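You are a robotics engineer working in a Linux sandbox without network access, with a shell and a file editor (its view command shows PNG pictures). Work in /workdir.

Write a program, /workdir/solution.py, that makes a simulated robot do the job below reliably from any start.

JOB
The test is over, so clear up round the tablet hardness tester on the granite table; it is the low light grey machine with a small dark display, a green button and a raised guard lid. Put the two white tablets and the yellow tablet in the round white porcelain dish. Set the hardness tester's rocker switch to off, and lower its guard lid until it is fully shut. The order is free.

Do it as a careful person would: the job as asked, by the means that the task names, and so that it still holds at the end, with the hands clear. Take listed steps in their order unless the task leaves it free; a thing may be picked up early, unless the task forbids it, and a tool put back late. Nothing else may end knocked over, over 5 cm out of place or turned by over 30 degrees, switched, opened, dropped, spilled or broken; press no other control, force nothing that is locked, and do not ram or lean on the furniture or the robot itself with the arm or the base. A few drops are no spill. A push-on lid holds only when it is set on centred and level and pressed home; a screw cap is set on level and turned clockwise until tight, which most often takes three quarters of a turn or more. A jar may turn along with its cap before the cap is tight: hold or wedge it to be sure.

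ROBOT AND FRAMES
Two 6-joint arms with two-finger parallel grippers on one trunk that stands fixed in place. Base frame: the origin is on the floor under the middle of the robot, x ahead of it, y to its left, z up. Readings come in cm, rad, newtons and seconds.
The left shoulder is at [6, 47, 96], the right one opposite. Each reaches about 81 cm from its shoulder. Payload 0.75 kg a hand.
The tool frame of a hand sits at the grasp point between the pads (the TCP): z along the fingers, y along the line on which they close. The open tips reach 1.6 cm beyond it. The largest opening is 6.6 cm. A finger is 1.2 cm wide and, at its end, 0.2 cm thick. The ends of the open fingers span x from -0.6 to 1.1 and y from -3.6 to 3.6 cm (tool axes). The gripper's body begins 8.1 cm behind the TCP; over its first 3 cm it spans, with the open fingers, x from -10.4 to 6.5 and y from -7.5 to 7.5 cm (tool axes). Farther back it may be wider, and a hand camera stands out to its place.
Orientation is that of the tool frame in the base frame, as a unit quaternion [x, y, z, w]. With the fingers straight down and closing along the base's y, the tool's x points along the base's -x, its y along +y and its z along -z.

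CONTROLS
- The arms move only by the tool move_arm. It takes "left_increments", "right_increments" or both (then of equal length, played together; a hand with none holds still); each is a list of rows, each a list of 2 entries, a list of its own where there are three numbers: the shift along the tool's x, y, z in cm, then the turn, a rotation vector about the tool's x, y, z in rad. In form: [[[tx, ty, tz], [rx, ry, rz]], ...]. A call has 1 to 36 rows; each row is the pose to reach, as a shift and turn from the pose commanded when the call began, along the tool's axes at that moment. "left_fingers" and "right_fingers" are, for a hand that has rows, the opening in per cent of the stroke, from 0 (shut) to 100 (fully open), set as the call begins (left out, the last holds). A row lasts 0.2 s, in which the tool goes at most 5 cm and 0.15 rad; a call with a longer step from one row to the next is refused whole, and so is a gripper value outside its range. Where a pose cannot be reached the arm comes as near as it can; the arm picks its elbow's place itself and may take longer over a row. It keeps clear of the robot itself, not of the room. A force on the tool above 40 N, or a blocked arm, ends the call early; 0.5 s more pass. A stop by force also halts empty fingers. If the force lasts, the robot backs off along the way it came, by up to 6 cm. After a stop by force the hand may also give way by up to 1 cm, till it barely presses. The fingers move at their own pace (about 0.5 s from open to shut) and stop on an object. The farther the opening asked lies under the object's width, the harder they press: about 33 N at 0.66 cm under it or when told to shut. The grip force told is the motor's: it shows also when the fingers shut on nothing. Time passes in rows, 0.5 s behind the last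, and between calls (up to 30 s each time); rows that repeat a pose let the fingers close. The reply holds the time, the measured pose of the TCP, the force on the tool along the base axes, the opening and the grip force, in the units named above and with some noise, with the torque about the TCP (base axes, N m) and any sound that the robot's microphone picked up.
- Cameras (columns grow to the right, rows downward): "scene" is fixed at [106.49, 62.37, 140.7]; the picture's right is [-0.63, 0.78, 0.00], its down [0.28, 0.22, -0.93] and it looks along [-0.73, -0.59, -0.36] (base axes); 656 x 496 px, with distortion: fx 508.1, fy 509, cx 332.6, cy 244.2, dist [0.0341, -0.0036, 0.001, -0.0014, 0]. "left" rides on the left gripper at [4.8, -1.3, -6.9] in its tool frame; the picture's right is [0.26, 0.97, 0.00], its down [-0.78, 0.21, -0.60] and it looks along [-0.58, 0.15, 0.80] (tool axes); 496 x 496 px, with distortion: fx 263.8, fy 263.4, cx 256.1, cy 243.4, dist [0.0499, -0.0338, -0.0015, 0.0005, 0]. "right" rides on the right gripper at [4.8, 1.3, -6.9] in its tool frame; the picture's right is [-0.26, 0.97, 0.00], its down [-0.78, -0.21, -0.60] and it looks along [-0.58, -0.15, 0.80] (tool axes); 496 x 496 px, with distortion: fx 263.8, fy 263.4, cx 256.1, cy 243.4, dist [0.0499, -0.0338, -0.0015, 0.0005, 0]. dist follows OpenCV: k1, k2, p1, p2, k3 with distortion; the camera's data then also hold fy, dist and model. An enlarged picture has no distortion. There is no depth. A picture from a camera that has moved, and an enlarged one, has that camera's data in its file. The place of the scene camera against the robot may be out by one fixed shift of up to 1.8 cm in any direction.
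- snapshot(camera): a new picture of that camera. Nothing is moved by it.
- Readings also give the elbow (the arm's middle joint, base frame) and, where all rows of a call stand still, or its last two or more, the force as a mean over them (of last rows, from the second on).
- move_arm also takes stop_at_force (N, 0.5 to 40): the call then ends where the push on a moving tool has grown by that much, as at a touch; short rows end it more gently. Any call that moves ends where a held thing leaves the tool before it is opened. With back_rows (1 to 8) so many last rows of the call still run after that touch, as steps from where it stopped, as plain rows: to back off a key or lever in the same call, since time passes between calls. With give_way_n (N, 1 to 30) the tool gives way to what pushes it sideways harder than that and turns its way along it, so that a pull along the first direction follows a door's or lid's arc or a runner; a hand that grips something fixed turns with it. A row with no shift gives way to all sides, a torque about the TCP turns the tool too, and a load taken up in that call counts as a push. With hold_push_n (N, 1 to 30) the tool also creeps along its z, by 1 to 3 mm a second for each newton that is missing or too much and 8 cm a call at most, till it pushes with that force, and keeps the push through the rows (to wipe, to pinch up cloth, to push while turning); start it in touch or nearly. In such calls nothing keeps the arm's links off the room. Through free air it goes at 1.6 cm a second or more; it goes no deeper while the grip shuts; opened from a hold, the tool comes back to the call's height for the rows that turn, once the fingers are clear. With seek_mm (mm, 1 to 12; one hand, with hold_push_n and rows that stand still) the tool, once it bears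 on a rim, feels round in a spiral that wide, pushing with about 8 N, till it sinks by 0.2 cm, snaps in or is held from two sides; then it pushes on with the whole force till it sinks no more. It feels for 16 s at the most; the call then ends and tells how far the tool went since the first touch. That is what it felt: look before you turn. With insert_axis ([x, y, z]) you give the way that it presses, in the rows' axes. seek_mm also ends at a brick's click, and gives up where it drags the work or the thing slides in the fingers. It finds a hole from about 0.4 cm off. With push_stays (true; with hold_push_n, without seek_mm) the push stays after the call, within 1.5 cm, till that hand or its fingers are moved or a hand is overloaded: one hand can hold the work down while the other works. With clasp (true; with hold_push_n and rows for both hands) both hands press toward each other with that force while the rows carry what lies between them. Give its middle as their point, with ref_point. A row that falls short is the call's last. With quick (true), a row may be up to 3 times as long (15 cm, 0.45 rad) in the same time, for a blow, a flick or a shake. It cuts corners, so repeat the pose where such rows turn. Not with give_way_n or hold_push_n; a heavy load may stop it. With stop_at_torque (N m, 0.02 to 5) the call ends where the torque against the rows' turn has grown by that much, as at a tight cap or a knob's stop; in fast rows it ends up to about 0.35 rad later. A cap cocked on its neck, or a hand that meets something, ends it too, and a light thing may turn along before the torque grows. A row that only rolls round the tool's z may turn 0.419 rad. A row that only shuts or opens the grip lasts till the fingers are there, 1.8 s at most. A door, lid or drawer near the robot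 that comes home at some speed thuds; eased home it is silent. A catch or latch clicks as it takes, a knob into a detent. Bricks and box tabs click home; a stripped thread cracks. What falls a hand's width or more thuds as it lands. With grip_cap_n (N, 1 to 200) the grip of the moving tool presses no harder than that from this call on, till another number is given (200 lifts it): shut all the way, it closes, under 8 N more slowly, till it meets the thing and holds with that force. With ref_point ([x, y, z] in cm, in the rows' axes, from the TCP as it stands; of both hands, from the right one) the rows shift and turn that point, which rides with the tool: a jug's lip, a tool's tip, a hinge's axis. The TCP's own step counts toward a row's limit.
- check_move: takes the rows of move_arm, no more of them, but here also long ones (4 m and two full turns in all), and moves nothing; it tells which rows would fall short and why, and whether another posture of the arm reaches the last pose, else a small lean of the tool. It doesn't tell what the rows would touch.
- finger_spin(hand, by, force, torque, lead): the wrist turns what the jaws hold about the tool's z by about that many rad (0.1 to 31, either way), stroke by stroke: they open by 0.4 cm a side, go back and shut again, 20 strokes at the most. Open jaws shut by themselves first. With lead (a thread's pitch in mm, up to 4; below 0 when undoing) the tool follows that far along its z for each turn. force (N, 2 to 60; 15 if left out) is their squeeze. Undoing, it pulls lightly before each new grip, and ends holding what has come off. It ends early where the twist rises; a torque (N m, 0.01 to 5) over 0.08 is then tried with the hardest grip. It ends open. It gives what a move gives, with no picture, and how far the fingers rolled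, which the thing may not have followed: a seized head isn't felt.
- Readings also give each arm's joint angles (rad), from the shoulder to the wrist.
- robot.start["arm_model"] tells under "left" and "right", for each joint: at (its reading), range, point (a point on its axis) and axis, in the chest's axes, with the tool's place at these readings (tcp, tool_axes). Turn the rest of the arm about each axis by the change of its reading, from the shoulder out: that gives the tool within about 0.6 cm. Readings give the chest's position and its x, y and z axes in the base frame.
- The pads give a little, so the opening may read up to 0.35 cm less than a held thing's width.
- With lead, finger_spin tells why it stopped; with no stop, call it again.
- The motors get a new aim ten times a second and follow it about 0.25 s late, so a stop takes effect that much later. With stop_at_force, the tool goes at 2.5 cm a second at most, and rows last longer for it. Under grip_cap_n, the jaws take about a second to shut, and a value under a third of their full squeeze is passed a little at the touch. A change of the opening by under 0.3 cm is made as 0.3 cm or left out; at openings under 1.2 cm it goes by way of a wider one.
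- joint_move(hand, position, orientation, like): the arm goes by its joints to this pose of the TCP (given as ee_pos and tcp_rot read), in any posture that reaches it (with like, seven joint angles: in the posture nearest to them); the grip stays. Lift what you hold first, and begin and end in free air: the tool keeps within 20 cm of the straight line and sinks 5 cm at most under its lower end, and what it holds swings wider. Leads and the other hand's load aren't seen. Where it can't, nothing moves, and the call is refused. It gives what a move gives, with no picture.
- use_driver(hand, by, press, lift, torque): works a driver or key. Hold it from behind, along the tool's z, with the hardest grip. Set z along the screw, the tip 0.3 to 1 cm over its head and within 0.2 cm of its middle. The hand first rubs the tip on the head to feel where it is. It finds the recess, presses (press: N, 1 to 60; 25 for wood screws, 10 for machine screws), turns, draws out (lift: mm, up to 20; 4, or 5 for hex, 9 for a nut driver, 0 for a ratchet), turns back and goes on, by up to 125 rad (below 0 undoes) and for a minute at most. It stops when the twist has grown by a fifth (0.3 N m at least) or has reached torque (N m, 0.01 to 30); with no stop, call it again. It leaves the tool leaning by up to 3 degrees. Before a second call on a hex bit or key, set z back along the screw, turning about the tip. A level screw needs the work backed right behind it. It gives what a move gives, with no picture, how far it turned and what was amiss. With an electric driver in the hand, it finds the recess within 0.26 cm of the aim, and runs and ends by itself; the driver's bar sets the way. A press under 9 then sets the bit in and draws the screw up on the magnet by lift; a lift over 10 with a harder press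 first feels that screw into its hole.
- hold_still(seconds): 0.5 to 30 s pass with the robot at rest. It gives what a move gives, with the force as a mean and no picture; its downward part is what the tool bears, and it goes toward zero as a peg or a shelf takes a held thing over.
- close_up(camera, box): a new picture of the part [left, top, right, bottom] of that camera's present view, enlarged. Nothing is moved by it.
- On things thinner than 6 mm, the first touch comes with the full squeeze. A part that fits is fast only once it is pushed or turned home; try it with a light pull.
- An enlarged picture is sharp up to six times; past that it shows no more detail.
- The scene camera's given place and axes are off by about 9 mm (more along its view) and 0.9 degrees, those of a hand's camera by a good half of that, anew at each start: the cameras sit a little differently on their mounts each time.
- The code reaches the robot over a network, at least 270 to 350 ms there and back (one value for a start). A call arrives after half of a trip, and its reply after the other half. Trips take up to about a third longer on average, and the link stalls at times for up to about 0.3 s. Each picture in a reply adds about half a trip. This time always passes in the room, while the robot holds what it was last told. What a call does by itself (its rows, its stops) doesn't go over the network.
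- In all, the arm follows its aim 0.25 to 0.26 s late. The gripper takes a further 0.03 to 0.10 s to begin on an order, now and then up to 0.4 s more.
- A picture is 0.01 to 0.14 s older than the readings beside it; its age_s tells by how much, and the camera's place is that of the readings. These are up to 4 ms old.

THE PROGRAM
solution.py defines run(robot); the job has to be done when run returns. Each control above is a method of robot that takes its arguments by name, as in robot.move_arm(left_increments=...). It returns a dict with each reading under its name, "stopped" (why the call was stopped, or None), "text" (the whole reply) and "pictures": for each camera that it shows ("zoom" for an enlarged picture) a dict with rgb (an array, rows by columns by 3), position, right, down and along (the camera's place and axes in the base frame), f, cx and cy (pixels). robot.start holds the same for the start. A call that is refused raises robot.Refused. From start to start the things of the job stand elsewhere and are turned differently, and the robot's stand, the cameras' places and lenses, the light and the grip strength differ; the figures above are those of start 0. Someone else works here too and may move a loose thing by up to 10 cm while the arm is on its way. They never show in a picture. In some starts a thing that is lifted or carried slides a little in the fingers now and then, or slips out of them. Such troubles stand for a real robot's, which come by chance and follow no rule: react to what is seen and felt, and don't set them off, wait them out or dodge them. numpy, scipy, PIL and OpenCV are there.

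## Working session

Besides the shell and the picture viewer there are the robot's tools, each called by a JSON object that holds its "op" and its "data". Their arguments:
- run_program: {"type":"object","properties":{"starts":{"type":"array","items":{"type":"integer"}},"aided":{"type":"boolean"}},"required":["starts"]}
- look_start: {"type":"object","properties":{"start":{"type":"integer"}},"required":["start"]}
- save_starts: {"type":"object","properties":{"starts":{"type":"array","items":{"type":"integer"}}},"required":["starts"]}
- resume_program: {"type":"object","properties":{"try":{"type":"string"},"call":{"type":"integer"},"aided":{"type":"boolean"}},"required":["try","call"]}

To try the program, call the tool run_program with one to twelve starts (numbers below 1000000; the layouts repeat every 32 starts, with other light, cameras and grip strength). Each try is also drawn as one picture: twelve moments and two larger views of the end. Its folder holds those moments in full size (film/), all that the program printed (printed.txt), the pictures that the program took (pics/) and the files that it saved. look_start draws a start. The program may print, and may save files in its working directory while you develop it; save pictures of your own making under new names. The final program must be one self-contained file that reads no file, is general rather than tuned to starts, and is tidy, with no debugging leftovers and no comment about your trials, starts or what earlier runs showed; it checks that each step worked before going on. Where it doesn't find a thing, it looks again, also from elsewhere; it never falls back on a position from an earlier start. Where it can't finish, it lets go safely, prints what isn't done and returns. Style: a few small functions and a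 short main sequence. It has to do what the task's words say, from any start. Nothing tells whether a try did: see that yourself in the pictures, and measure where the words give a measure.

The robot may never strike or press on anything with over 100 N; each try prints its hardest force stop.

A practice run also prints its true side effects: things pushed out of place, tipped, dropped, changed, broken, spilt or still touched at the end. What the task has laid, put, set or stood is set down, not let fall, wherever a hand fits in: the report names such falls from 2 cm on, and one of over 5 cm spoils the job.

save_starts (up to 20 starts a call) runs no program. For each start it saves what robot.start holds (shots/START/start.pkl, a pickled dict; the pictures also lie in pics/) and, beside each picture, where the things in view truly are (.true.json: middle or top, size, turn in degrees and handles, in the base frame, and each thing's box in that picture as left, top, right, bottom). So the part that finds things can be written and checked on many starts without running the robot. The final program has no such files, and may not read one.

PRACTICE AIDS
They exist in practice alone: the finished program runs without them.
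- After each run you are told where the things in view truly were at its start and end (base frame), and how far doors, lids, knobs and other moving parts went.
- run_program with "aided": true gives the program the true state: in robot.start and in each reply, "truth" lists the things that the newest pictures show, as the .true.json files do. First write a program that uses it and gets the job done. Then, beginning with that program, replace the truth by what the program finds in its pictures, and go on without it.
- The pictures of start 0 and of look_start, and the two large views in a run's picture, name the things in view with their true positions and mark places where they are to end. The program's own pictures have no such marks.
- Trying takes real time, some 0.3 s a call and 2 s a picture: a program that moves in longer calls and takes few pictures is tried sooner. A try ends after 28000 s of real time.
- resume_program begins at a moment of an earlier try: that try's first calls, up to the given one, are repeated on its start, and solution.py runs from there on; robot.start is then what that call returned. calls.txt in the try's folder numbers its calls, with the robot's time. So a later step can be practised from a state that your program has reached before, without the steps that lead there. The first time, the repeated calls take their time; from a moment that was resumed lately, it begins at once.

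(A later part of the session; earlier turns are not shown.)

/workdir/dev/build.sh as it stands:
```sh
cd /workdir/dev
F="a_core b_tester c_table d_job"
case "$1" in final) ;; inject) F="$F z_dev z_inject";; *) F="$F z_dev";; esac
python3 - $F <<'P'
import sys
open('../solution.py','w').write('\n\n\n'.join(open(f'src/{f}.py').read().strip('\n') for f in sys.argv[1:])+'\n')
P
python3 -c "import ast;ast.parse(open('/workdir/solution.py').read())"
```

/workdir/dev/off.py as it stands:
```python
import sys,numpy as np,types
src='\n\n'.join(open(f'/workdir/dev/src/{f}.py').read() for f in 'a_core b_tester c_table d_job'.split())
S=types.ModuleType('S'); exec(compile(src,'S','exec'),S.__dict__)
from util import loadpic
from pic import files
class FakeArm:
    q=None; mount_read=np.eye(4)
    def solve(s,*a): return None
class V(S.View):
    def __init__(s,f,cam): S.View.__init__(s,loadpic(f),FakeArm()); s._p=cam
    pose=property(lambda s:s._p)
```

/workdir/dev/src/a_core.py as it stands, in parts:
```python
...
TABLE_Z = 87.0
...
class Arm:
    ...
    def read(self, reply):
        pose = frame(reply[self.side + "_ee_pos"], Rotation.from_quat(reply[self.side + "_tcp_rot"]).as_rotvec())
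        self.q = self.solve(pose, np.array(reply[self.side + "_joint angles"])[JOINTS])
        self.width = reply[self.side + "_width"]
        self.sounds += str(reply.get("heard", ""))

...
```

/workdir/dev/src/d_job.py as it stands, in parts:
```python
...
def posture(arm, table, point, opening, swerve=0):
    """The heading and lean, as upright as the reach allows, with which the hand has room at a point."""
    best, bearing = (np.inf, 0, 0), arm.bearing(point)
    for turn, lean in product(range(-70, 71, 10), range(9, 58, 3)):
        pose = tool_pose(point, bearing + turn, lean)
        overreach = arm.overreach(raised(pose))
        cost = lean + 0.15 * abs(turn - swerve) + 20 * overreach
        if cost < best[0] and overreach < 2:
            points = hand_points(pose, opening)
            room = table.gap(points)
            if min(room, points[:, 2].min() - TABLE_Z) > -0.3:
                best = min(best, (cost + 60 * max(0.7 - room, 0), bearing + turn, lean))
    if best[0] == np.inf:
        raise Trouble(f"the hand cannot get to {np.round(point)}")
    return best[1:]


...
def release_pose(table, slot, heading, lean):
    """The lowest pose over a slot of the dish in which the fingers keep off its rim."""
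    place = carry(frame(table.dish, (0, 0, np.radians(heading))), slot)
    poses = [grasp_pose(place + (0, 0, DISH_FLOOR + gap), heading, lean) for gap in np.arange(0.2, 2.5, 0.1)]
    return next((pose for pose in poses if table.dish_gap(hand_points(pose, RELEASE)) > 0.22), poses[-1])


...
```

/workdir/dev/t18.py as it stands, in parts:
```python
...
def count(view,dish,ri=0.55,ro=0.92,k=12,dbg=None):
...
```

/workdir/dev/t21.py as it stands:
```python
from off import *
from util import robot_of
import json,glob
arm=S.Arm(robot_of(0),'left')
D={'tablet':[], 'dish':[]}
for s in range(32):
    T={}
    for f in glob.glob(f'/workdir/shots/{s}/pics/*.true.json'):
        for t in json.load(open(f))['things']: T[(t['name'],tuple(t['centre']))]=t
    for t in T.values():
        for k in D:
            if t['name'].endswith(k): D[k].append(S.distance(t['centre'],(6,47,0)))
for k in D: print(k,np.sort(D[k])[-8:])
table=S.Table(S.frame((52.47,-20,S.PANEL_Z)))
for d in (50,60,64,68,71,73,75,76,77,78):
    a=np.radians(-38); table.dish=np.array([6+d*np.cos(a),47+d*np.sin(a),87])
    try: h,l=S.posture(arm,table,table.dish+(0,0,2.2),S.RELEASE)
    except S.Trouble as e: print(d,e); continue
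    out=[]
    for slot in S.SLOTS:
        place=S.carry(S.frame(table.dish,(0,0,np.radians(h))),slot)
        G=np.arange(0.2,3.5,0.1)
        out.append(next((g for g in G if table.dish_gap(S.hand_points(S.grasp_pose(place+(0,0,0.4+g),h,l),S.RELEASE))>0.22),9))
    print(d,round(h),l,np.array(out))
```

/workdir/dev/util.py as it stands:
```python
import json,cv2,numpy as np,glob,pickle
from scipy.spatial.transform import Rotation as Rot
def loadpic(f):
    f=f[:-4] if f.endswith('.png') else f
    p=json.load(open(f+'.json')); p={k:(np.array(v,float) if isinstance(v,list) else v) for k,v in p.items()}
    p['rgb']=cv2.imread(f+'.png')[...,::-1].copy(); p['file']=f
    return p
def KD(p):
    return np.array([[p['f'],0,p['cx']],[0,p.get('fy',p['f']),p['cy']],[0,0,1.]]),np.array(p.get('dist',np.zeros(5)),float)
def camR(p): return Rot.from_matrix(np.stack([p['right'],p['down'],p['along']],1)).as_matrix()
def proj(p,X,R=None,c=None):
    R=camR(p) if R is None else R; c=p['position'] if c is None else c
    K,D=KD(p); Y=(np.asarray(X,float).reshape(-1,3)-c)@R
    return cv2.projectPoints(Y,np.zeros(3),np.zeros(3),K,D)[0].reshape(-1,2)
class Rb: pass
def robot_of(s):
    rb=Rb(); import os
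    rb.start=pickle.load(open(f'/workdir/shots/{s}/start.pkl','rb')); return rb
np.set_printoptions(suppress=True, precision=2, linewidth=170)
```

```bash
cd /workdir/dev; python3 - <<'E'
def sub(f,a,b):
    s=open('/workdir/dev/src/'+f).read(); assert s.count(a)==1,(f,a); open('/workdir/dev/src/'+f,'w').write(s.replace(a,b))
sub('d_job.py','if min(room, points[:, 2].min() - TABLE_Z) > -0.3:','if room > -2.5 and points[:, 2].min() > TABLE_Z - 0.3:')
sub('d_job.py','np.arange(0.2, 2.5, 0.1)','np.arange(0.5, 2.5, 0.1)')
sub('d_job.py','> 0.22), poses[-1])','> 0.42), poses[-1])')
E
sed -i 's/>0.22)/>0.42)/' t21.py; python3 t21.py | tail -10; sh build.sh
```

```text
50 -38 9 [0.6 1.1 1.1]
60 -38 15 [0.6 1.1 1.1]
64 -38 24 [0.5 1.2 1.2]
68 -38 36 [0.4 1.8 1.8]
71 -38 42 [0.9 2.1 2.1]
73 -38 51 [1.6 2.4 2.4]
75 -38 57 [2.  2.6 2.6]
76 -38 57 [2.  2.6 2.6]
77 the hand cannot get to [67. -0. 89.]
78 the hand cannot get to [67. -1. 89.]
```

{"op": "run_program", "data": {"starts": [77,78,79,80,81,83,84,85,94,95,98,104]}}

```text
start 77: the program ran to its end; ended at 193 s after 134 calls; force stops 0; side effects: none; picture: runs/018_start77/film.png
truly, at the start (base frame, cm): tablet middle [61.3, 25.4, 87.3], turned 128.0 degrees; evaporating dish middle [50.2, 20.9, 88.6], turned 138.0 degrees; tablet middle [63.1, 20.5, 87.3], turned -146.0 degrees; tablet middle [51.6, 42.6, 87.3], turned -26.0 degrees; hardness tester power switch middle [47.6, -15.0, 93.0], turned to 7.0 degrees (shut -7.0, open 7.0); hardness tester guard lid middle [59.4, -3.9, 107.1], turned to 59.7 degrees (shut 0.0, open 100.0)
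truly, at the end (base frame, cm): tablet middle [61.3, 25.4, 87.3], turned 128.0 degrees; evaporating dish middle [50.2, 20.9, 88.6], turned 138.0 degrees; tablet middle [63.1, 20.5, 87.3], turned -146.0 degrees; tablet middle [51.6, 42.6, 87.3], turned -26.0 degrees; hardness tester power switch middle [47.6, -15.0, 93.0], turned to -7.0 degrees (shut -7.0, open 7.0); hardness tester guard lid middle [55.4, -3.9, 99.8], turned to -0.0 degrees (shut 0.0, open 100.0)
truly, parts that move: hardness tester power switch turns from -7 (shut) to 7 (open) degrees: 7 at the start, -7 to 7 on the way, -7 at the end; hardness tester guard lid turns from 0 (shut) to 100 (open) degrees: 59.7 at the start, -0 to 59.7 on the way, -0 at the end; hardness tester jaw slides from 0 (shut) to 40 (open) mm: 0 at the start, 0 to 0 on the way, 0 at the end; hardness tester test button slides from 0 (shut) to 2 (open) mm: -0 at the start, -0 to -0 on the way, -0 at the end; sieve shaker power switch turns from -7 (shut) to 7 (open) degrees: -7 at the start, -7 to -7 on the way, -7 at the end; centrifuge speed knob turns from 0 (shut) to 210 (open) degrees: 0 at the start, 0 to 0 on the way, 0 at the end
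Cannot pick up: the hand cannot get to [62. 28. 87.]
Cannot pick up: the hand cannot get to [64. 23. 87.]
Cannot pick up: the hand cannot get to [51. 45. 87.]
count 0
Cannot pick up: the hand cannot get to [62. 28. 87.]
Cannot pick up: the hand cannot get to [64. 23. 87.]
Cannot pick up: the hand cannot get to [52. 45. 86.]
count 0
Cannot pick up: the hand cannot get to [62. 28. 87.]
Cannot pick up: the hand cannot get to [64. 23. 87.]
Cannot pick up: the hand cannot get to [51. 45. 87.]
count 0
Cannot pick up: the hand cannot get to [62. 28. 87.]
Cannot pick up: the hand cannot get to [64. 23. 87.]
Cannot pick up: the hand cannot get to [51. 45. 87.]
count 0
Cannot pick up: the hand cannot get to [62. 28. 87.]
Cannot pick up: the hand cannot get to [64. 23. 87.]
Cannot pick up: the hand cannot get to [52. 45. 86.]
count 0
Cannot pick up: the hand cannot get to [62. 28. 87.]
Cannot pick up: the hand cannot get to [64. 23. 86.]
Cannot pick up: the hand cannot get to [51. 45. 87.]
count 0
Cannot pick up: the hand cannot get to [62. 28. 87.]
Cannot pick up: the hand cannot get to [64. 23. 87.]
Cannot pick up: the hand cannot get to [52. 45. 87.]
count 0
Cannot pick up: the hand cannot get to [62. 28. 87.]
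Cannot pick up: the hand cannot get to [64. 23. 87.]
Cannot pick up: the hand cannot get to [51. 45. 87.]
count 0
0 tablets were set in the dish.
Not done or not confirmed: tablets in the dish

start 78: the program ran to its end; ended at 179 s after 95 calls; force stops 0; side effects: none; picture: runs/018_start78/film.png
truly, at the start (base frame, cm): tablet middle [45.1, 30.8, 87.3], turned 102.0 degrees; evaporating dish middle [47.2, 17.8, 88.6], turned -173.0 degrees; tablet middle [56.2, 25.3, 87.3], turned 75.0 degrees; tablet middle [45.5, 40.0, 87.3], turned 91.0 degrees; hardness tester power switch middle [47.6, -15.0, 93.0], turned to 7.0 degrees (shut -7.0, open 7.0); hardness tester guard lid middle [59.4, -3.9, 107.1], turned to 59.7 degrees (shut 0.0, open 100.0)
truly, at the end (base frame, cm): tablet middle [47.3, 19.0, 87.7], turned 90.0 degrees; evaporating dish middle [47.1, 17.9, 88.6], turned -175.0 degrees; tablet middle [47.7, 17.5, 87.7], turned 62.0 degrees; tablet middle [46.0, 17.9, 87.7], turned 68.0 degrees; hardness tester power switch middle [47.6, -15.0, 93.0], turned to -7.0 degrees (shut -7.0, open 7.0); hardness tester guard lid middle [55.4, -3.9, 99.8], turned to -0.0 degrees (shut 0.0, open 100.0)
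truly, parts that move: hardness tester power switch turns from -7 (shut) to 7 (open) degrees: 7 at the start, -7 to 7 on the way, -7 at the end; hardness tester guard lid turns from 0 (shut) to 100 (open) degrees: 59.7 at the start, -0 to 59.7 on the way, -0 at the end; hardness tester test button slides from 0 (shut) to 2 (open) mm: -0 at the start, -0 to -0 on the way, -0 at the end; hardness tester jaw slides from 0 (shut) to 40 (open) mm: 0 at the start, 0 to 0 on the way, 0 at the end; sieve shaker amplitude knob turns from 0 (shut) to 180 (open) degrees: 0 at the start, 0 to 0 on the way, 0 at the end; sieve shaker power switch turns from -7 (shut) to 7 (open) degrees: -7 at the start, -7 to -7 on the way, -7 at the end; centrifuge speed knob turns from 0 (shut) to 210 (open) degrees: 0 at the start, 0 to 0 on the way, 0 at the end; blue pedestal top drawer slides from 0 (shut) to 400 (open) mm: 0 at the start, 0 to 0 on the way, 0 at the end
Done.

start 79: the program ran to its end; ended at 200 s after 104 calls; force stops 0; side effects: none; picture: runs/018_start79/film.png
truly, at the start (base frame, cm): tablet middle [53.2, 41.9, 87.3], turned -156.0 degrees; evaporating dish middle [48.0, 23.6, 88.6], turned -91.0 degrees; tablet middle [60.0, 41.7, 87.3], turned -165.0 degrees; tablet middle [49.8, 51.6, 87.3], turned -155.0 degrees; hardness tester power switch middle [47.6, -15.0, 93.0], turned to 7.0 degrees (shut -7.0, open 7.0); hardness tester guard lid middle [59.4, -3.9, 107.1], turned to 59.7 degrees (shut 0.0, open 100.0)
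truly, at the end (base frame, cm): tablet middle [48.0, 24.9, 87.7], turned -179.0 degrees; evaporating dish middle [48.3, 23.9, 88.6], turned -100.0 degrees; tablet middle [49.1, 23.3, 87.7], turned 163.0 degrees; tablet middle [47.3, 23.5, 87.7], turned 166.0 degrees; hardness tester power switch middle [47.6, -15.0, 93.0], turned to -7.0 degrees (shut -7.0, open 7.0); hardness tester guard lid middle [55.4, -3.9, 99.8], turned to -0.0 degrees (shut 0.0, open 100.0)
truly, parts that move: hardness tester power switch turns from -7 (shut) to 7 (open) degrees: 7 at the start, -7 to 7 on the way, -7 at the end; hardness tester guard lid turns from 0 (shut) to 100 (open) degrees: 59.7 at the start, -0 to 59.7 on the way, -0 at the end; hardness tester test button slides from 0 (shut) to 2 (open) mm: -0 at the start, -0 to -0 on the way, -0 at the end; hardness tester jaw slides from 0 (shut) to 40 (open) mm: 0 at the start, 0 to 0 on the way, 0 at the end; centrifuge speed knob turns from 0 (shut) to 210 (open) degrees: 0 at the start, 0 to 0 on the way, 0 at the end; sieve shaker power switch turns from -7 (shut) to 7 (open) degrees: -7 at the start, -7 to -7 on the way, -7 at the end; blue pedestal top drawer slides from 0 (shut) to 400 (open) mm: 0 at the start, 0 to 0 on the way, 0 at the end; blue pedestal second drawer slides from 0 (shut) to 400 (open) mm: 0 at the start, 0 to 0 on the way, 0 at the end
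Done.

start 80: the program ran to its end; ended at 183 s after 97 calls; force stops 0; side effects: none; picture: runs/018_start80/film.png
truly, at the start (base frame, cm): tablet middle [49.0, 25.5, 87.3], turned 159.0 degrees; evaporating dish middle [57.0, 17.5, 88.6], turned -128.0 degrees; tablet middle [60.5, 39.4, 87.3], turned 114.0 degrees; tablet middle [59.3, 46.1, 87.3], turned 87.0 degrees; hardness tester power switch middle [47.6, -15.0, 93.0], turned to 7.0 degrees (shut -7.0, open 7.0); hardness tester guard lid middle [59.4, -3.9, 107.1], turned to 59.7 degrees (shut 0.0, open 100.0)
truly, at the end (base frame, cm): tablet middle [57.0, 18.6, 88.0], turned 167.0 degrees; evaporating dish middle [56.8, 17.4, 88.6], turned -126.0 degrees; tablet middle [57.5, 17.1, 87.7], turned 82.0 degrees; tablet middle [55.9, 17.1, 87.7], turned 57.0 degrees; hardness tester power switch middle [47.6, -15.0, 93.0], turned to -7.0 degrees (shut -7.0, open 7.0); hardness tester guard lid middle [55.4, -3.9, 99.8], turned to -0.0 degrees (shut 0.0, open 100.0)
truly, parts that move: hardness tester power switch turns from -7 (shut) to 7 (open) degrees: 7 at the start, -7 to 7 on the way, -7 at the end; hardness tester guard lid turns from 0 (shut) to 100 (open) degrees: 59.7 at the start, -0 to 59.7 on the way, -0 at the end; hardness tester jaw slides from 0 (shut) to 40 (open) mm: 0 at the start, 0 to 0 on the way, 0 at the end; hardness tester test button slides from 0 (shut) to 2 (open) mm: -0 at the start, -0 to -0 on the way, -0 at the end; centrifuge speed knob turns from 0 (shut) to 210 (open) degrees: 0 at the start, 0 to 0 on the way, 0 at the end; sieve shaker power switch turns from -7 (shut) to 7 (open) degrees: -7 at the start, -7 to -7 on the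 way, -7 at the end; sieve shaker amplitude knob turns from 0 (shut) to 180 (open) degrees: 0 at the start, 0 to 0 on the way, 0 at the end; blue pedestal top drawer slides from 0 (shut) to 400 (open) mm: 0 at the start, 0 to 0 on the way, 0 at the end
Done.

start 81: the program ran to its end; ended at 181 s after 95 calls; force stops 0; side effects: none; picture: runs/018_start81/film.png
truly, at the start (base frame, cm): tablet middle [49.9, 43.8, 87.3], turned -69.0 degrees; evaporating dish middle [63.7, 23.6, 88.6], turned 107.0 degrees; tablet middle [50.9, 32.9, 87.3], turned -38.0 degrees; tablet middle [45.0, 30.8, 87.3], turned -124.0 degrees; hardness tester power switch middle [47.6, -15.0, 93.0], turned to 7.0 degrees (shut -7.0, open 7.0); hardness tester guard lid middle [59.4, -3.9, 107.1], turned to 59.7 degrees (shut 0.0, open 100.0)
truly, at the end (base frame, cm): tablet middle [62.9, 23.3, 87.7], turned -88.0 degrees; evaporating dish middle [63.6, 23.8, 88.6], turned 105.0 degrees; tablet middle [64.5, 23.4, 87.7], turned -45.0 degrees; tablet middle [63.5, 24.9, 87.7], turned -129.0 degrees; hardness tester power switch middle [47.6, -15.0, 93.0], turned to -7.0 degrees (shut -7.0, open 7.0); hardness tester guard lid middle [55.4, -3.9, 99.8], turned to -0.0 degrees (shut 0.0, open 100.0)
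truly, parts that move: hardness tester power switch turns from -7 (shut) to 7 (open) degrees: 7 at the start, -7 to 7 on the way, -7 at the end; hardness tester guard lid turns from 0 (shut) to 100 (open) degrees: 59.7 at the start, -0 to 59.7 on the way, -0 at the end; hardness tester test button slides from 0 (shut) to 2 (open) mm: -0 at the start, -0 to -0 on the way, -0 at the end; hardness tester jaw slides from 0 (shut) to 40 (open) mm: 0 at the start, 0 to 0 on the way, 0 at the end; sieve shaker power switch turns from -7 (shut) to 7 (open) degrees: -7 at the start, -7 to -7 on the way, -7 at the end; centrifuge speed knob turns from 0 (shut) to 210 (open) degrees: 0 at the start, 0 to 0 on the way, 0 at the end; sieve shaker timer knob turns from 0 (shut) to 240 (open) degrees: 0 at the start, 0 to 0 on the way, 0 at the end; sieve shaker amplitude knob turns from 0 (shut) to 180 (open) degrees: 0 at the start, 0 to 0 on the way, 0 at the end
Done.

start 83: the program ran to its end; ended at 171 s after 91 calls; force stops 0; side effects: none; picture: runs/018_start83/film.png
truly, at the start (base frame, cm): tablet middle [58.7, 26.9, 87.3], turned -60.0 degrees; evaporating dish middle [48.3, 23.2, 88.6], turned -56.0 degrees; tablet middle [59.3, 31.1, 87.3], turned 63.0 degrees; tablet middle [46.7, 35.9, 87.3], turned -89.0 degrees; hardness tester power switch middle [47.6, -15.0, 93.0], turned to 7.0 degrees (shut -7.0, open 7.0); hardness tester guard lid middle [59.4, -3.9, 107.1], turned to 59.7 degrees (shut 0.0, open 100.0)
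truly, at the end (base frame, cm): tablet middle [49.0, 22.8, 87.7], turned -75.0 degrees; evaporating dish middle [48.3, 23.2, 88.6], turned -56.0 degrees; tablet middle [48.2, 24.2, 87.7], turned 42.0 degrees; tablet middle [47.4, 22.8, 87.7], turned -104.0 degrees; hardness tester power switch middle [47.6, -15.0, 93.0], turned to -7.0 degrees (shut -7.0, open 7.0); hardness tester guard lid middle [55.4, -3.9, 99.8], turned to -0.0 degrees (shut 0.0, open 100.0)
truly, parts that move: hardness tester power switch turns from -7 (shut) to 7 (open) degrees: 7 at the start, -7 to 7 on the way, -7 at the end; hardness tester guard lid turns from 0 (shut) to 100 (open) degrees: 59.7 at the start, -0 to 59.7 on the way, -0 at the end; hardness tester test button slides from 0 (shut) to 2 (open) mm: -0 at the start, -0 to -0 on the way, -0 at the end; hardness tester jaw slides from 0 (shut) to 40 (open) mm: 0 at the start, 0 to 0 on the way, 0 at the end; sieve shaker timer knob turns from 0 (shut) to 240 (open) degrees: 0 at the start, 0 to 0 on the way, 0 at the end; sieve shaker amplitude knob turns from 0 (shut) to 180 (open) degrees: 0 at the start, 0 to 0 on the way, 0 at the end; sieve shaker power switch turns from -7 (shut) to 7 (open) degrees: -7 at the start, -7 to -7 on the way, -7 at the end
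Done.

start 84: the program ran to its end; ended at 201 s after 108 calls; force stops 0; side effects: none; picture: runs/018_start84/film.png
truly, at the start (base frame, cm): tablet middle [61.3, 38.2, 87.3], turned 61.0 degrees; evaporating dish middle [63.0, 17.5, 88.6], turned -103.0 degrees; tablet middle [68.6, 31.4, 87.3], turned -51.0 degrees; tablet middle [59.6, 31.1, 87.3], turned -22.0 degrees; hardness tester power switch middle [47.6, -15.0, 93.0], turned to 7.0 degrees (shut -7.0, open 7.0); hardness tester guard lid middle [59.4, -3.9, 107.1], turned to 59.7 degrees (shut 0.0, open 100.0)
truly, at the end (base frame, cm): tablet middle [63.8, 17.4, 87.7], turned 32.0 degrees; evaporating dish middle [63.0, 17.7, 88.6], turned -104.0 degrees; tablet middle [62.0, 17.2, 87.7], turned -68.0 degrees; tablet middle [63.0, 18.8, 88.0], turned -56.0 degrees; hardness tester power switch middle [47.6, -15.0, 93.0], turned to -7.0 degrees (shut -7.0, open 7.0); hardness tester guard lid middle [55.4, -3.9, 99.8], turned to -0.0 degrees (shut 0.0, open 100.0)
truly, parts that move: hardness tester power switch turns from -7 (shut) to 7 (open) degrees: 7 at the start, -7 to 7 on the way, -7 at the end; hardness tester guard lid turns from 0 (shut) to 100 (open) degrees: 59.7 at the start, -0 to 59.7 on the way, -0 at the end; hardness tester test button slides from 0 (shut) to 2 (open) mm: -0 at the start, -0 to -0 on the way, -0 at the end; hardness tester jaw slides from 0 (shut) to 40 (open) mm: 0 at the start, 0 to 0 on the way, 0 at the end; sieve shaker power switch turns from -7 (shut) to 7 (open) degrees: -7 at the start, -7 to -7 on the way, -7 at the end; centrifuge speed knob turns from 0 (shut) to 210 (open) degrees: 0 at the start, 0 to 0 on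 the way, 0 at the end; sieve shaker timer knob turns from 0 (shut) to 240 (open) degrees: 0 at the start, 0 to 0 on the way, 0 at the end; sieve shaker amplitude knob turns from 0 (shut) to 180 (open) degrees: 0 at the start, 0 to 0 on the way, 0 at the end
Done.

start 85: the program ran to its end; ended at 211 s after 122 calls; force stops 0; side effects: none; picture: runs/018_start85/film.png
truly, at the start (base frame, cm): tablet middle [56.9, 28.2, 87.3], turned -144.0 degrees; evaporating dish middle [51.6, 13.5, 88.6], turned -177.0 degrees; tablet middle [58.1, 46.8, 87.3], turned 59.0 degrees; tablet middle [51.8, 31.1, 87.3], turned 9.0 degrees; hardness tester power switch middle [47.6, -15.0, 93.0], turned to 7.0 degrees (shut -7.0, open 7.0); hardness tester guard lid middle [59.4, -3.9, 107.1], turned to 59.7 degrees (shut 0.0, open 100.0)
truly, at the end (base frame, cm): tablet middle [50.7, 12.9, 88.0], turned -144.0 degrees; evaporating dish middle [51.6, 13.6, 88.6], turned -177.0 degrees; tablet middle [52.1, 14.4, 87.7], turned -25.0 degrees; tablet middle [52.0, 12.7, 87.7], turned -51.0 degrees; hardness tester power switch middle [47.6, -15.0, 93.0], turned to -7.0 degrees (shut -7.0, open 7.0); hardness tester guard lid middle [55.4, -3.9, 99.8], turned to -0.0 degrees (shut 0.0, open 100.0)
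truly, parts that move: hardness tester power switch turns from -7 (shut) to 7 (open) degrees: 7 at the start, -7 to 7 on the way, -7 at the end; hardness tester guard lid turns from 0 (shut) to 100 (open) degrees: 59.7 at the start, -0 to 59.7 on the way, -0 at the end; hardness tester jaw slides from 0 (shut) to 40 (open) mm: 0 at the start, 0 to 0 on the way, 0 at the end; hardness tester test button slides from 0 (shut) to 2 (open) mm: -0 at the start, -0 to -0 on the way, -0 at the end; centrifuge speed knob turns from 0 (shut) to 210 (open) degrees: 0 at the start, 0 to 0 on the way, 0 at the end; sieve shaker power switch turns from -7 (shut) to 7 (open) degrees: -7 at the start, -7 to -7 on the way, -7 at the end; blue pedestal top drawer slides from 0 (shut) to 400 (open) mm: 0 at the start, 0 to 0 on the way, 0 at the end; sieve shaker timer knob turns from 0 (shut) to 240 (open) degrees: 0 at the start, 0 to 0 on the way, 0 at the end
Cannot pick up: the hand cannot get to [57. 28. 87.]
count 2
count 2
count 2
Done.

start 94: the program ran to its end; ended at 242 s after 161 calls; force stops 0; side effects: none; picture: runs/018_start94/film.png
truly, at the start (base frame, cm): tablet middle [61.8, 15.7, 87.3], turned -65.0 degrees; evaporating dish middle [55.4, 2.6, 88.6], turned -150.0 degrees; tablet middle [61.1, 21.2, 87.3], turned 103.0 degrees; tablet middle [59.3, 28.3, 87.3], turned -12.0 degrees; hardness tester power switch middle [52.6, -30.0, 93.0], turned to 7.0 degrees (shut -7.0, open 7.0); hardness tester guard lid middle [64.4, -18.9, 107.1], turned to 59.7 degrees (shut 0.0, open 100.0); hardness tester test button middle [52.5, -25.5, 92.8], slid to -0.0 (shut 0.0, open 0.2); hardness tester jaw middle [62.0, -21.8, 96.8], slid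 to 0.0 (shut 0.0, open 4.0)
truly, at the end (base frame, cm): tablet middle [61.8, 15.7, 87.3], turned -65.0 degrees; evaporating dish middle [55.4, 2.6, 88.6], turned -150.0 degrees; tablet middle [56.0, 1.8, 87.7], turned 74.0 degrees; tablet middle [55.6, 3.4, 87.7], turned -64.0 degrees; hardness tester power switch middle [52.6, -30.0, 93.0], turned to -7.0 degrees (shut -7.0, open 7.0); hardness tester guard lid middle [60.4, -18.9, 99.8], turned to -0.0 degrees (shut 0.0, open 100.0); hardness tester test button middle [52.5, -25.5, 92.8], slid to -0.0 (shut 0.0, open 0.2); hardness tester jaw middle [62.0, -21.8, 96.8], slid to 0.0 (shut 0.0, open 4.0)
truly, parts that move: hardness tester power switch turns from -7 (shut) to 7 (open) degrees: 7 at the start, -7 to 7 on the way, -7 at the end; hardness tester guard lid turns from 0 (shut) to 100 (open) degrees: 59.7 at the start, -0 to 59.7 on the way, -0 at the end; hardness tester test button slides from 0 (shut) to 2 (open) mm: -0 at the start, -0 to -0 on the way, -0 at the end; hardness tester jaw slides from 0 (shut) to 40 (open) mm: 0 at the start, 0 to 0 on the way, 0 at the end; tapped density tester ten taps button slides from 0 (shut) to 2 (open) mm: -0 at the start, -0 to -0 on the way, -0 at the end; centrifuge speed knob turns from 0 (shut) to 210 (open) degrees: 0 at the start, 0 to 0 on the way, 0 at the end; sieve shaker power switch turns from -7 (shut) to 7 (open) degrees: -7 at the start, -7 to -7 on the way, -7 at the end; blue pedestal top drawer slides from 0 (shut) to 400 (open) mm: 0 at the start, 0 to 0 on the way, 0 at the end
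Cannot pick up: the hand cannot get to [63. 17. 87.]
Cannot pick up: the hand cannot get to [62. 22. 87.]
Cannot pick up: the hand cannot get to [60. 29. 87.]
count 0
Cannot pick up: the hand cannot get to [62. 22. 87.]
Cannot pick up: the hand cannot get to [60. 29. 87.]
Cannot pick up: the hand cannot get to [63. 16. 87.]
count 0
Cannot pick up: the hand cannot get to [63. 16. 87.]
Cannot pick up: the hand cannot get to [62. 22. 87.]
Cannot pick up: the hand cannot get to [60. 29. 87.]
count 0
Cannot pick up: the hand cannot get to [63. 16. 87.]
Cannot pick up: the hand cannot get to [62. 22. 87.]
Cannot pick up: the hand cannot get to [60. 29. 87.]
count 0
Cannot pick up: the hand cannot get to [63. 16. 87.]
count 2
Cannot pick up: the hand cannot get to [63. 16. 87.]
count 2
Cannot pick up: the hand cannot get to [63. 16. 87.]
count 2
Cannot pick up: the hand cannot get to [63. 16. 87.]
count 2
2 tablets were set in the dish.
Not done or not confirmed: tablets in the dish

start 95: the program ran to its end; ended at 185 s after 98 calls; force stops 0; side effects: none; picture: runs/018_start95/film.png
truly, at the start (base frame, cm): tablet middle [58.6, 19.1, 87.3], turned 53.0 degrees; evaporating dish middle [59.8, 10.4, 88.6], turned -107.0 degrees; tablet middle [68.3, 24.8, 87.3], turned -76.0 degrees; tablet middle [62.7, 30.3, 87.3], turned 78.0 degrees; hardness tester power switch middle [52.6, -30.0, 93.0], turned to 7.0 degrees (shut -7.0, open 7.0); hardness tester guard lid middle [64.4, -18.9, 107.1], turned to 59.7 degrees (shut 0.0, open 100.0); hardness tester test button middle [52.5, -25.5, 92.8], slid to -0.0 (shut 0.0, open 0.2); hardness tester jaw middle [62.0, -21.8, 96.8], slid to 0.0 (shut 0.0, open 4.0)
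truly, at the end (base frame, cm): tablet middle [60.4, 10.2, 87.7], turned 49.0 degrees; evaporating dish middle [59.6, 10.8, 88.6], turned -107.0 degrees; tablet middle [59.4, 11.7, 87.7], turned -96.0 degrees; tablet middle [58.8, 10.1, 87.7], turned 83.0 degrees; hardness tester power switch middle [52.6, -30.0, 93.0], turned to -7.0 degrees (shut -7.0, open 7.0); hardness tester guard lid middle [60.4, -18.9, 99.8], turned to -0.0 degrees (shut 0.0, open 100.0); hardness tester test button middle [52.5, -25.5, 92.8], slid to -0.0 (shut 0.0, open 0.2); hardness tester jaw middle [62.0, -21.8, 96.8], slid to 0.0 (shut 0.0, open 4.0)
truly, parts that move: hardness tester power switch turns from -7 (shut) to 7 (open) degrees: 7 at the start, -7 to 7 on the way, -7 at the end; hardness tester guard lid turns from 0 (shut) to 100 (open) degrees: 59.7 at the start, -0 to 59.7 on the way, -0 at the end; hardness tester test button slides from 0 (shut) to 2 (open) mm: -0 at the start, -0 to -0 on the way, -0 at the end; hardness tester jaw slides from 0 (shut) to 40 (open) mm: 0 at the start, 0 to 0 on the way, 0 at the end; centrifuge speed knob turns from 0 (shut) to 210 (open) degrees: 0 at the start, 0 to 0 on the way, 0 at the end; sieve shaker timer knob turns from 0 (shut) to 240 (open) degrees: 0 at the start, 0 to 0 on the way, 0 at the end; sieve shaker power switch turns from -7 (shut) to 7 (open) degrees: -7 at the start, -7 to -7 on the way, -7 at the end; blue pedestal top drawer slides from 0 (shut) to 400 (open) mm: 0 at the start, 0 to 0 on the way, 0 at the end
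Done.

start 98: the program ran to its end; ended at 241 s after 141 calls; force stops 0; side effects: none; picture: runs/018_start98/film.png
truly, at the start (base frame, cm): tablet middle [60.6, 36.4, 87.3], turned 128.0 degrees; evaporating dish middle [49.1, 19.5, 88.6], turned 40.0 degrees; tablet middle [68.0, 32.9, 87.3], turned 112.0 degrees; tablet middle [58.1, 46.5, 87.3], turned 116.0 degrees; hardness tester power switch middle [47.6, -15.0, 93.0], turned to 7.0 degrees (shut -7.0, open 7.0); hardness tester guard lid middle [59.4, -3.9, 107.1], turned to 59.7 degrees (shut 0.0, open 100.0)
truly, at the end (base frame, cm): tablet middle [49.7, 19.0, 87.7], turned 102.0 degrees; evaporating dish middle [49.0, 19.5, 88.6], turned 39.0 degrees; tablet middle [47.7, 19.4, 88.0], turned 75.0 degrees; tablet middle [49.0, 20.4, 87.7], turned 82.0 degrees; hardness tester power switch middle [47.6, -15.0, 93.0], turned to -7.0 degrees (shut -7.0, open 7.0); hardness tester guard lid middle [55.4, -3.9, 99.8], turned to -0.0 degrees (shut 0.0, open 100.0)
truly, parts that move: hardness tester power switch turns from -7 (shut) to 7 (open) degrees: 7 at the start, -7 to 7 on the way, -7 at the end; hardness tester guard lid turns from 0 (shut) to 100 (open) degrees: 59.7 at the start, -0 to 59.7 on the way, -0 at the end; hardness tester jaw slides from 0 (shut) to 40 (open) mm: 0 at the start, 0 to 0 on the way, 0 at the end; hardness tester test button slides from 0 (shut) to 2 (open) mm: -0 at the start, -0 to -0 on the way, -0 at the end; sieve shaker power switch turns from -7 (shut) to 7 (open) degrees: -7 at the start, -7 to -7 on the way, -7 at the end; centrifuge speed knob turns from 0 (shut) to 210 (open) degrees: 0 at the start, 0 to 0 on the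 way, 0 at the end; sieve shaker timer knob turns from 0 (shut) to 240 (open) degrees: 0 at the start, 0 to 0 on the way, 0 at the end; sieve shaker amplitude knob turns from 0 (shut) to 180 (open) degrees: 0 at the start, 0 to 0 on the way, 0 at the end
Cannot pick up: the hand cannot get to [68. 33. 87.]
count 2
Cannot pick up: the hand cannot get to [68. 33. 87.]
count 2
Cannot pick up: the hand cannot get to [67. 33. 87.]
count 2
Cannot pick up: the hand cannot get to [68. 33. 87.]
count 2
Done.

start 104: the program ran to its end; ended at 183 s after 97 calls; force stops 0; side effects: none; picture: runs/018_start104/film.png
truly, at the start (base frame, cm): tablet middle [52.9, 32.8, 87.3], turned -19.0 degrees; evaporating dish middle [55.3, 15.1, 88.6], turned -47.0 degrees; tablet middle [47.5, 37.9, 87.3], turned -30.0 degrees; tablet middle [56.4, 44.8, 87.3], turned -113.0 degrees; hardness tester power switch middle [47.6, -15.0, 93.0], turned to 7.0 degrees (shut -7.0, open 7.0); hardness tester guard lid middle [59.4, -3.9, 107.1], turned to 59.7 degrees (shut 0.0, open 100.0)
truly, at the end (base frame, cm): tablet middle [56.0, 14.7, 87.7], turned -31.0 degrees; evaporating dish middle [55.1, 15.2, 88.6], turned -50.0 degrees; tablet middle [54.8, 16.2, 87.7], turned -39.0 degrees; tablet middle [54.1, 14.8, 88.0], turned -130.0 degrees; hardness tester power switch middle [47.6, -15.0, 93.0], turned to -7.0 degrees (shut -7.0, open 7.0); hardness tester guard lid middle [55.4, -3.9, 99.8], turned to -0.0 degrees (shut 0.0, open 100.0)
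truly, parts that move: hardness tester power switch turns from -7 (shut) to 7 (open) degrees: 7 at the start, -7 to 7 on the way, -7 at the end; hardness tester guard lid turns from 0 (shut) to 100 (open) degrees: 59.7 at the start, -0 to 59.7 on the way, -0 at the end; hardness tester test button slides from 0 (shut) to 2 (open) mm: -0 at the start, -0 to -0 on the way, -0 at the end; hardness tester jaw slides from 0 (shut) to 40 (open) mm: 0 at the start, 0 to 0 on the way, 0 at the end; centrifuge speed knob turns from 0 (shut) to 210 (open) degrees: 0 at the start, 0 to 0 on the way, 0 at the end; sieve shaker timer knob turns from 0 (shut) to 240 (open) degrees: 0 at the start, 0 to 0 on the way, 0 at the end; blue pedestal top drawer slides from 0 (shut) to 400 (open) mm: 0 at the start, 0 to 0 on the way, 0 at the end; sieve shaker power switch turns from -7 (shut) to 7 (open) degrees: -7 at the start, -7 to -7 on the way, -7 at the end
Done.
```

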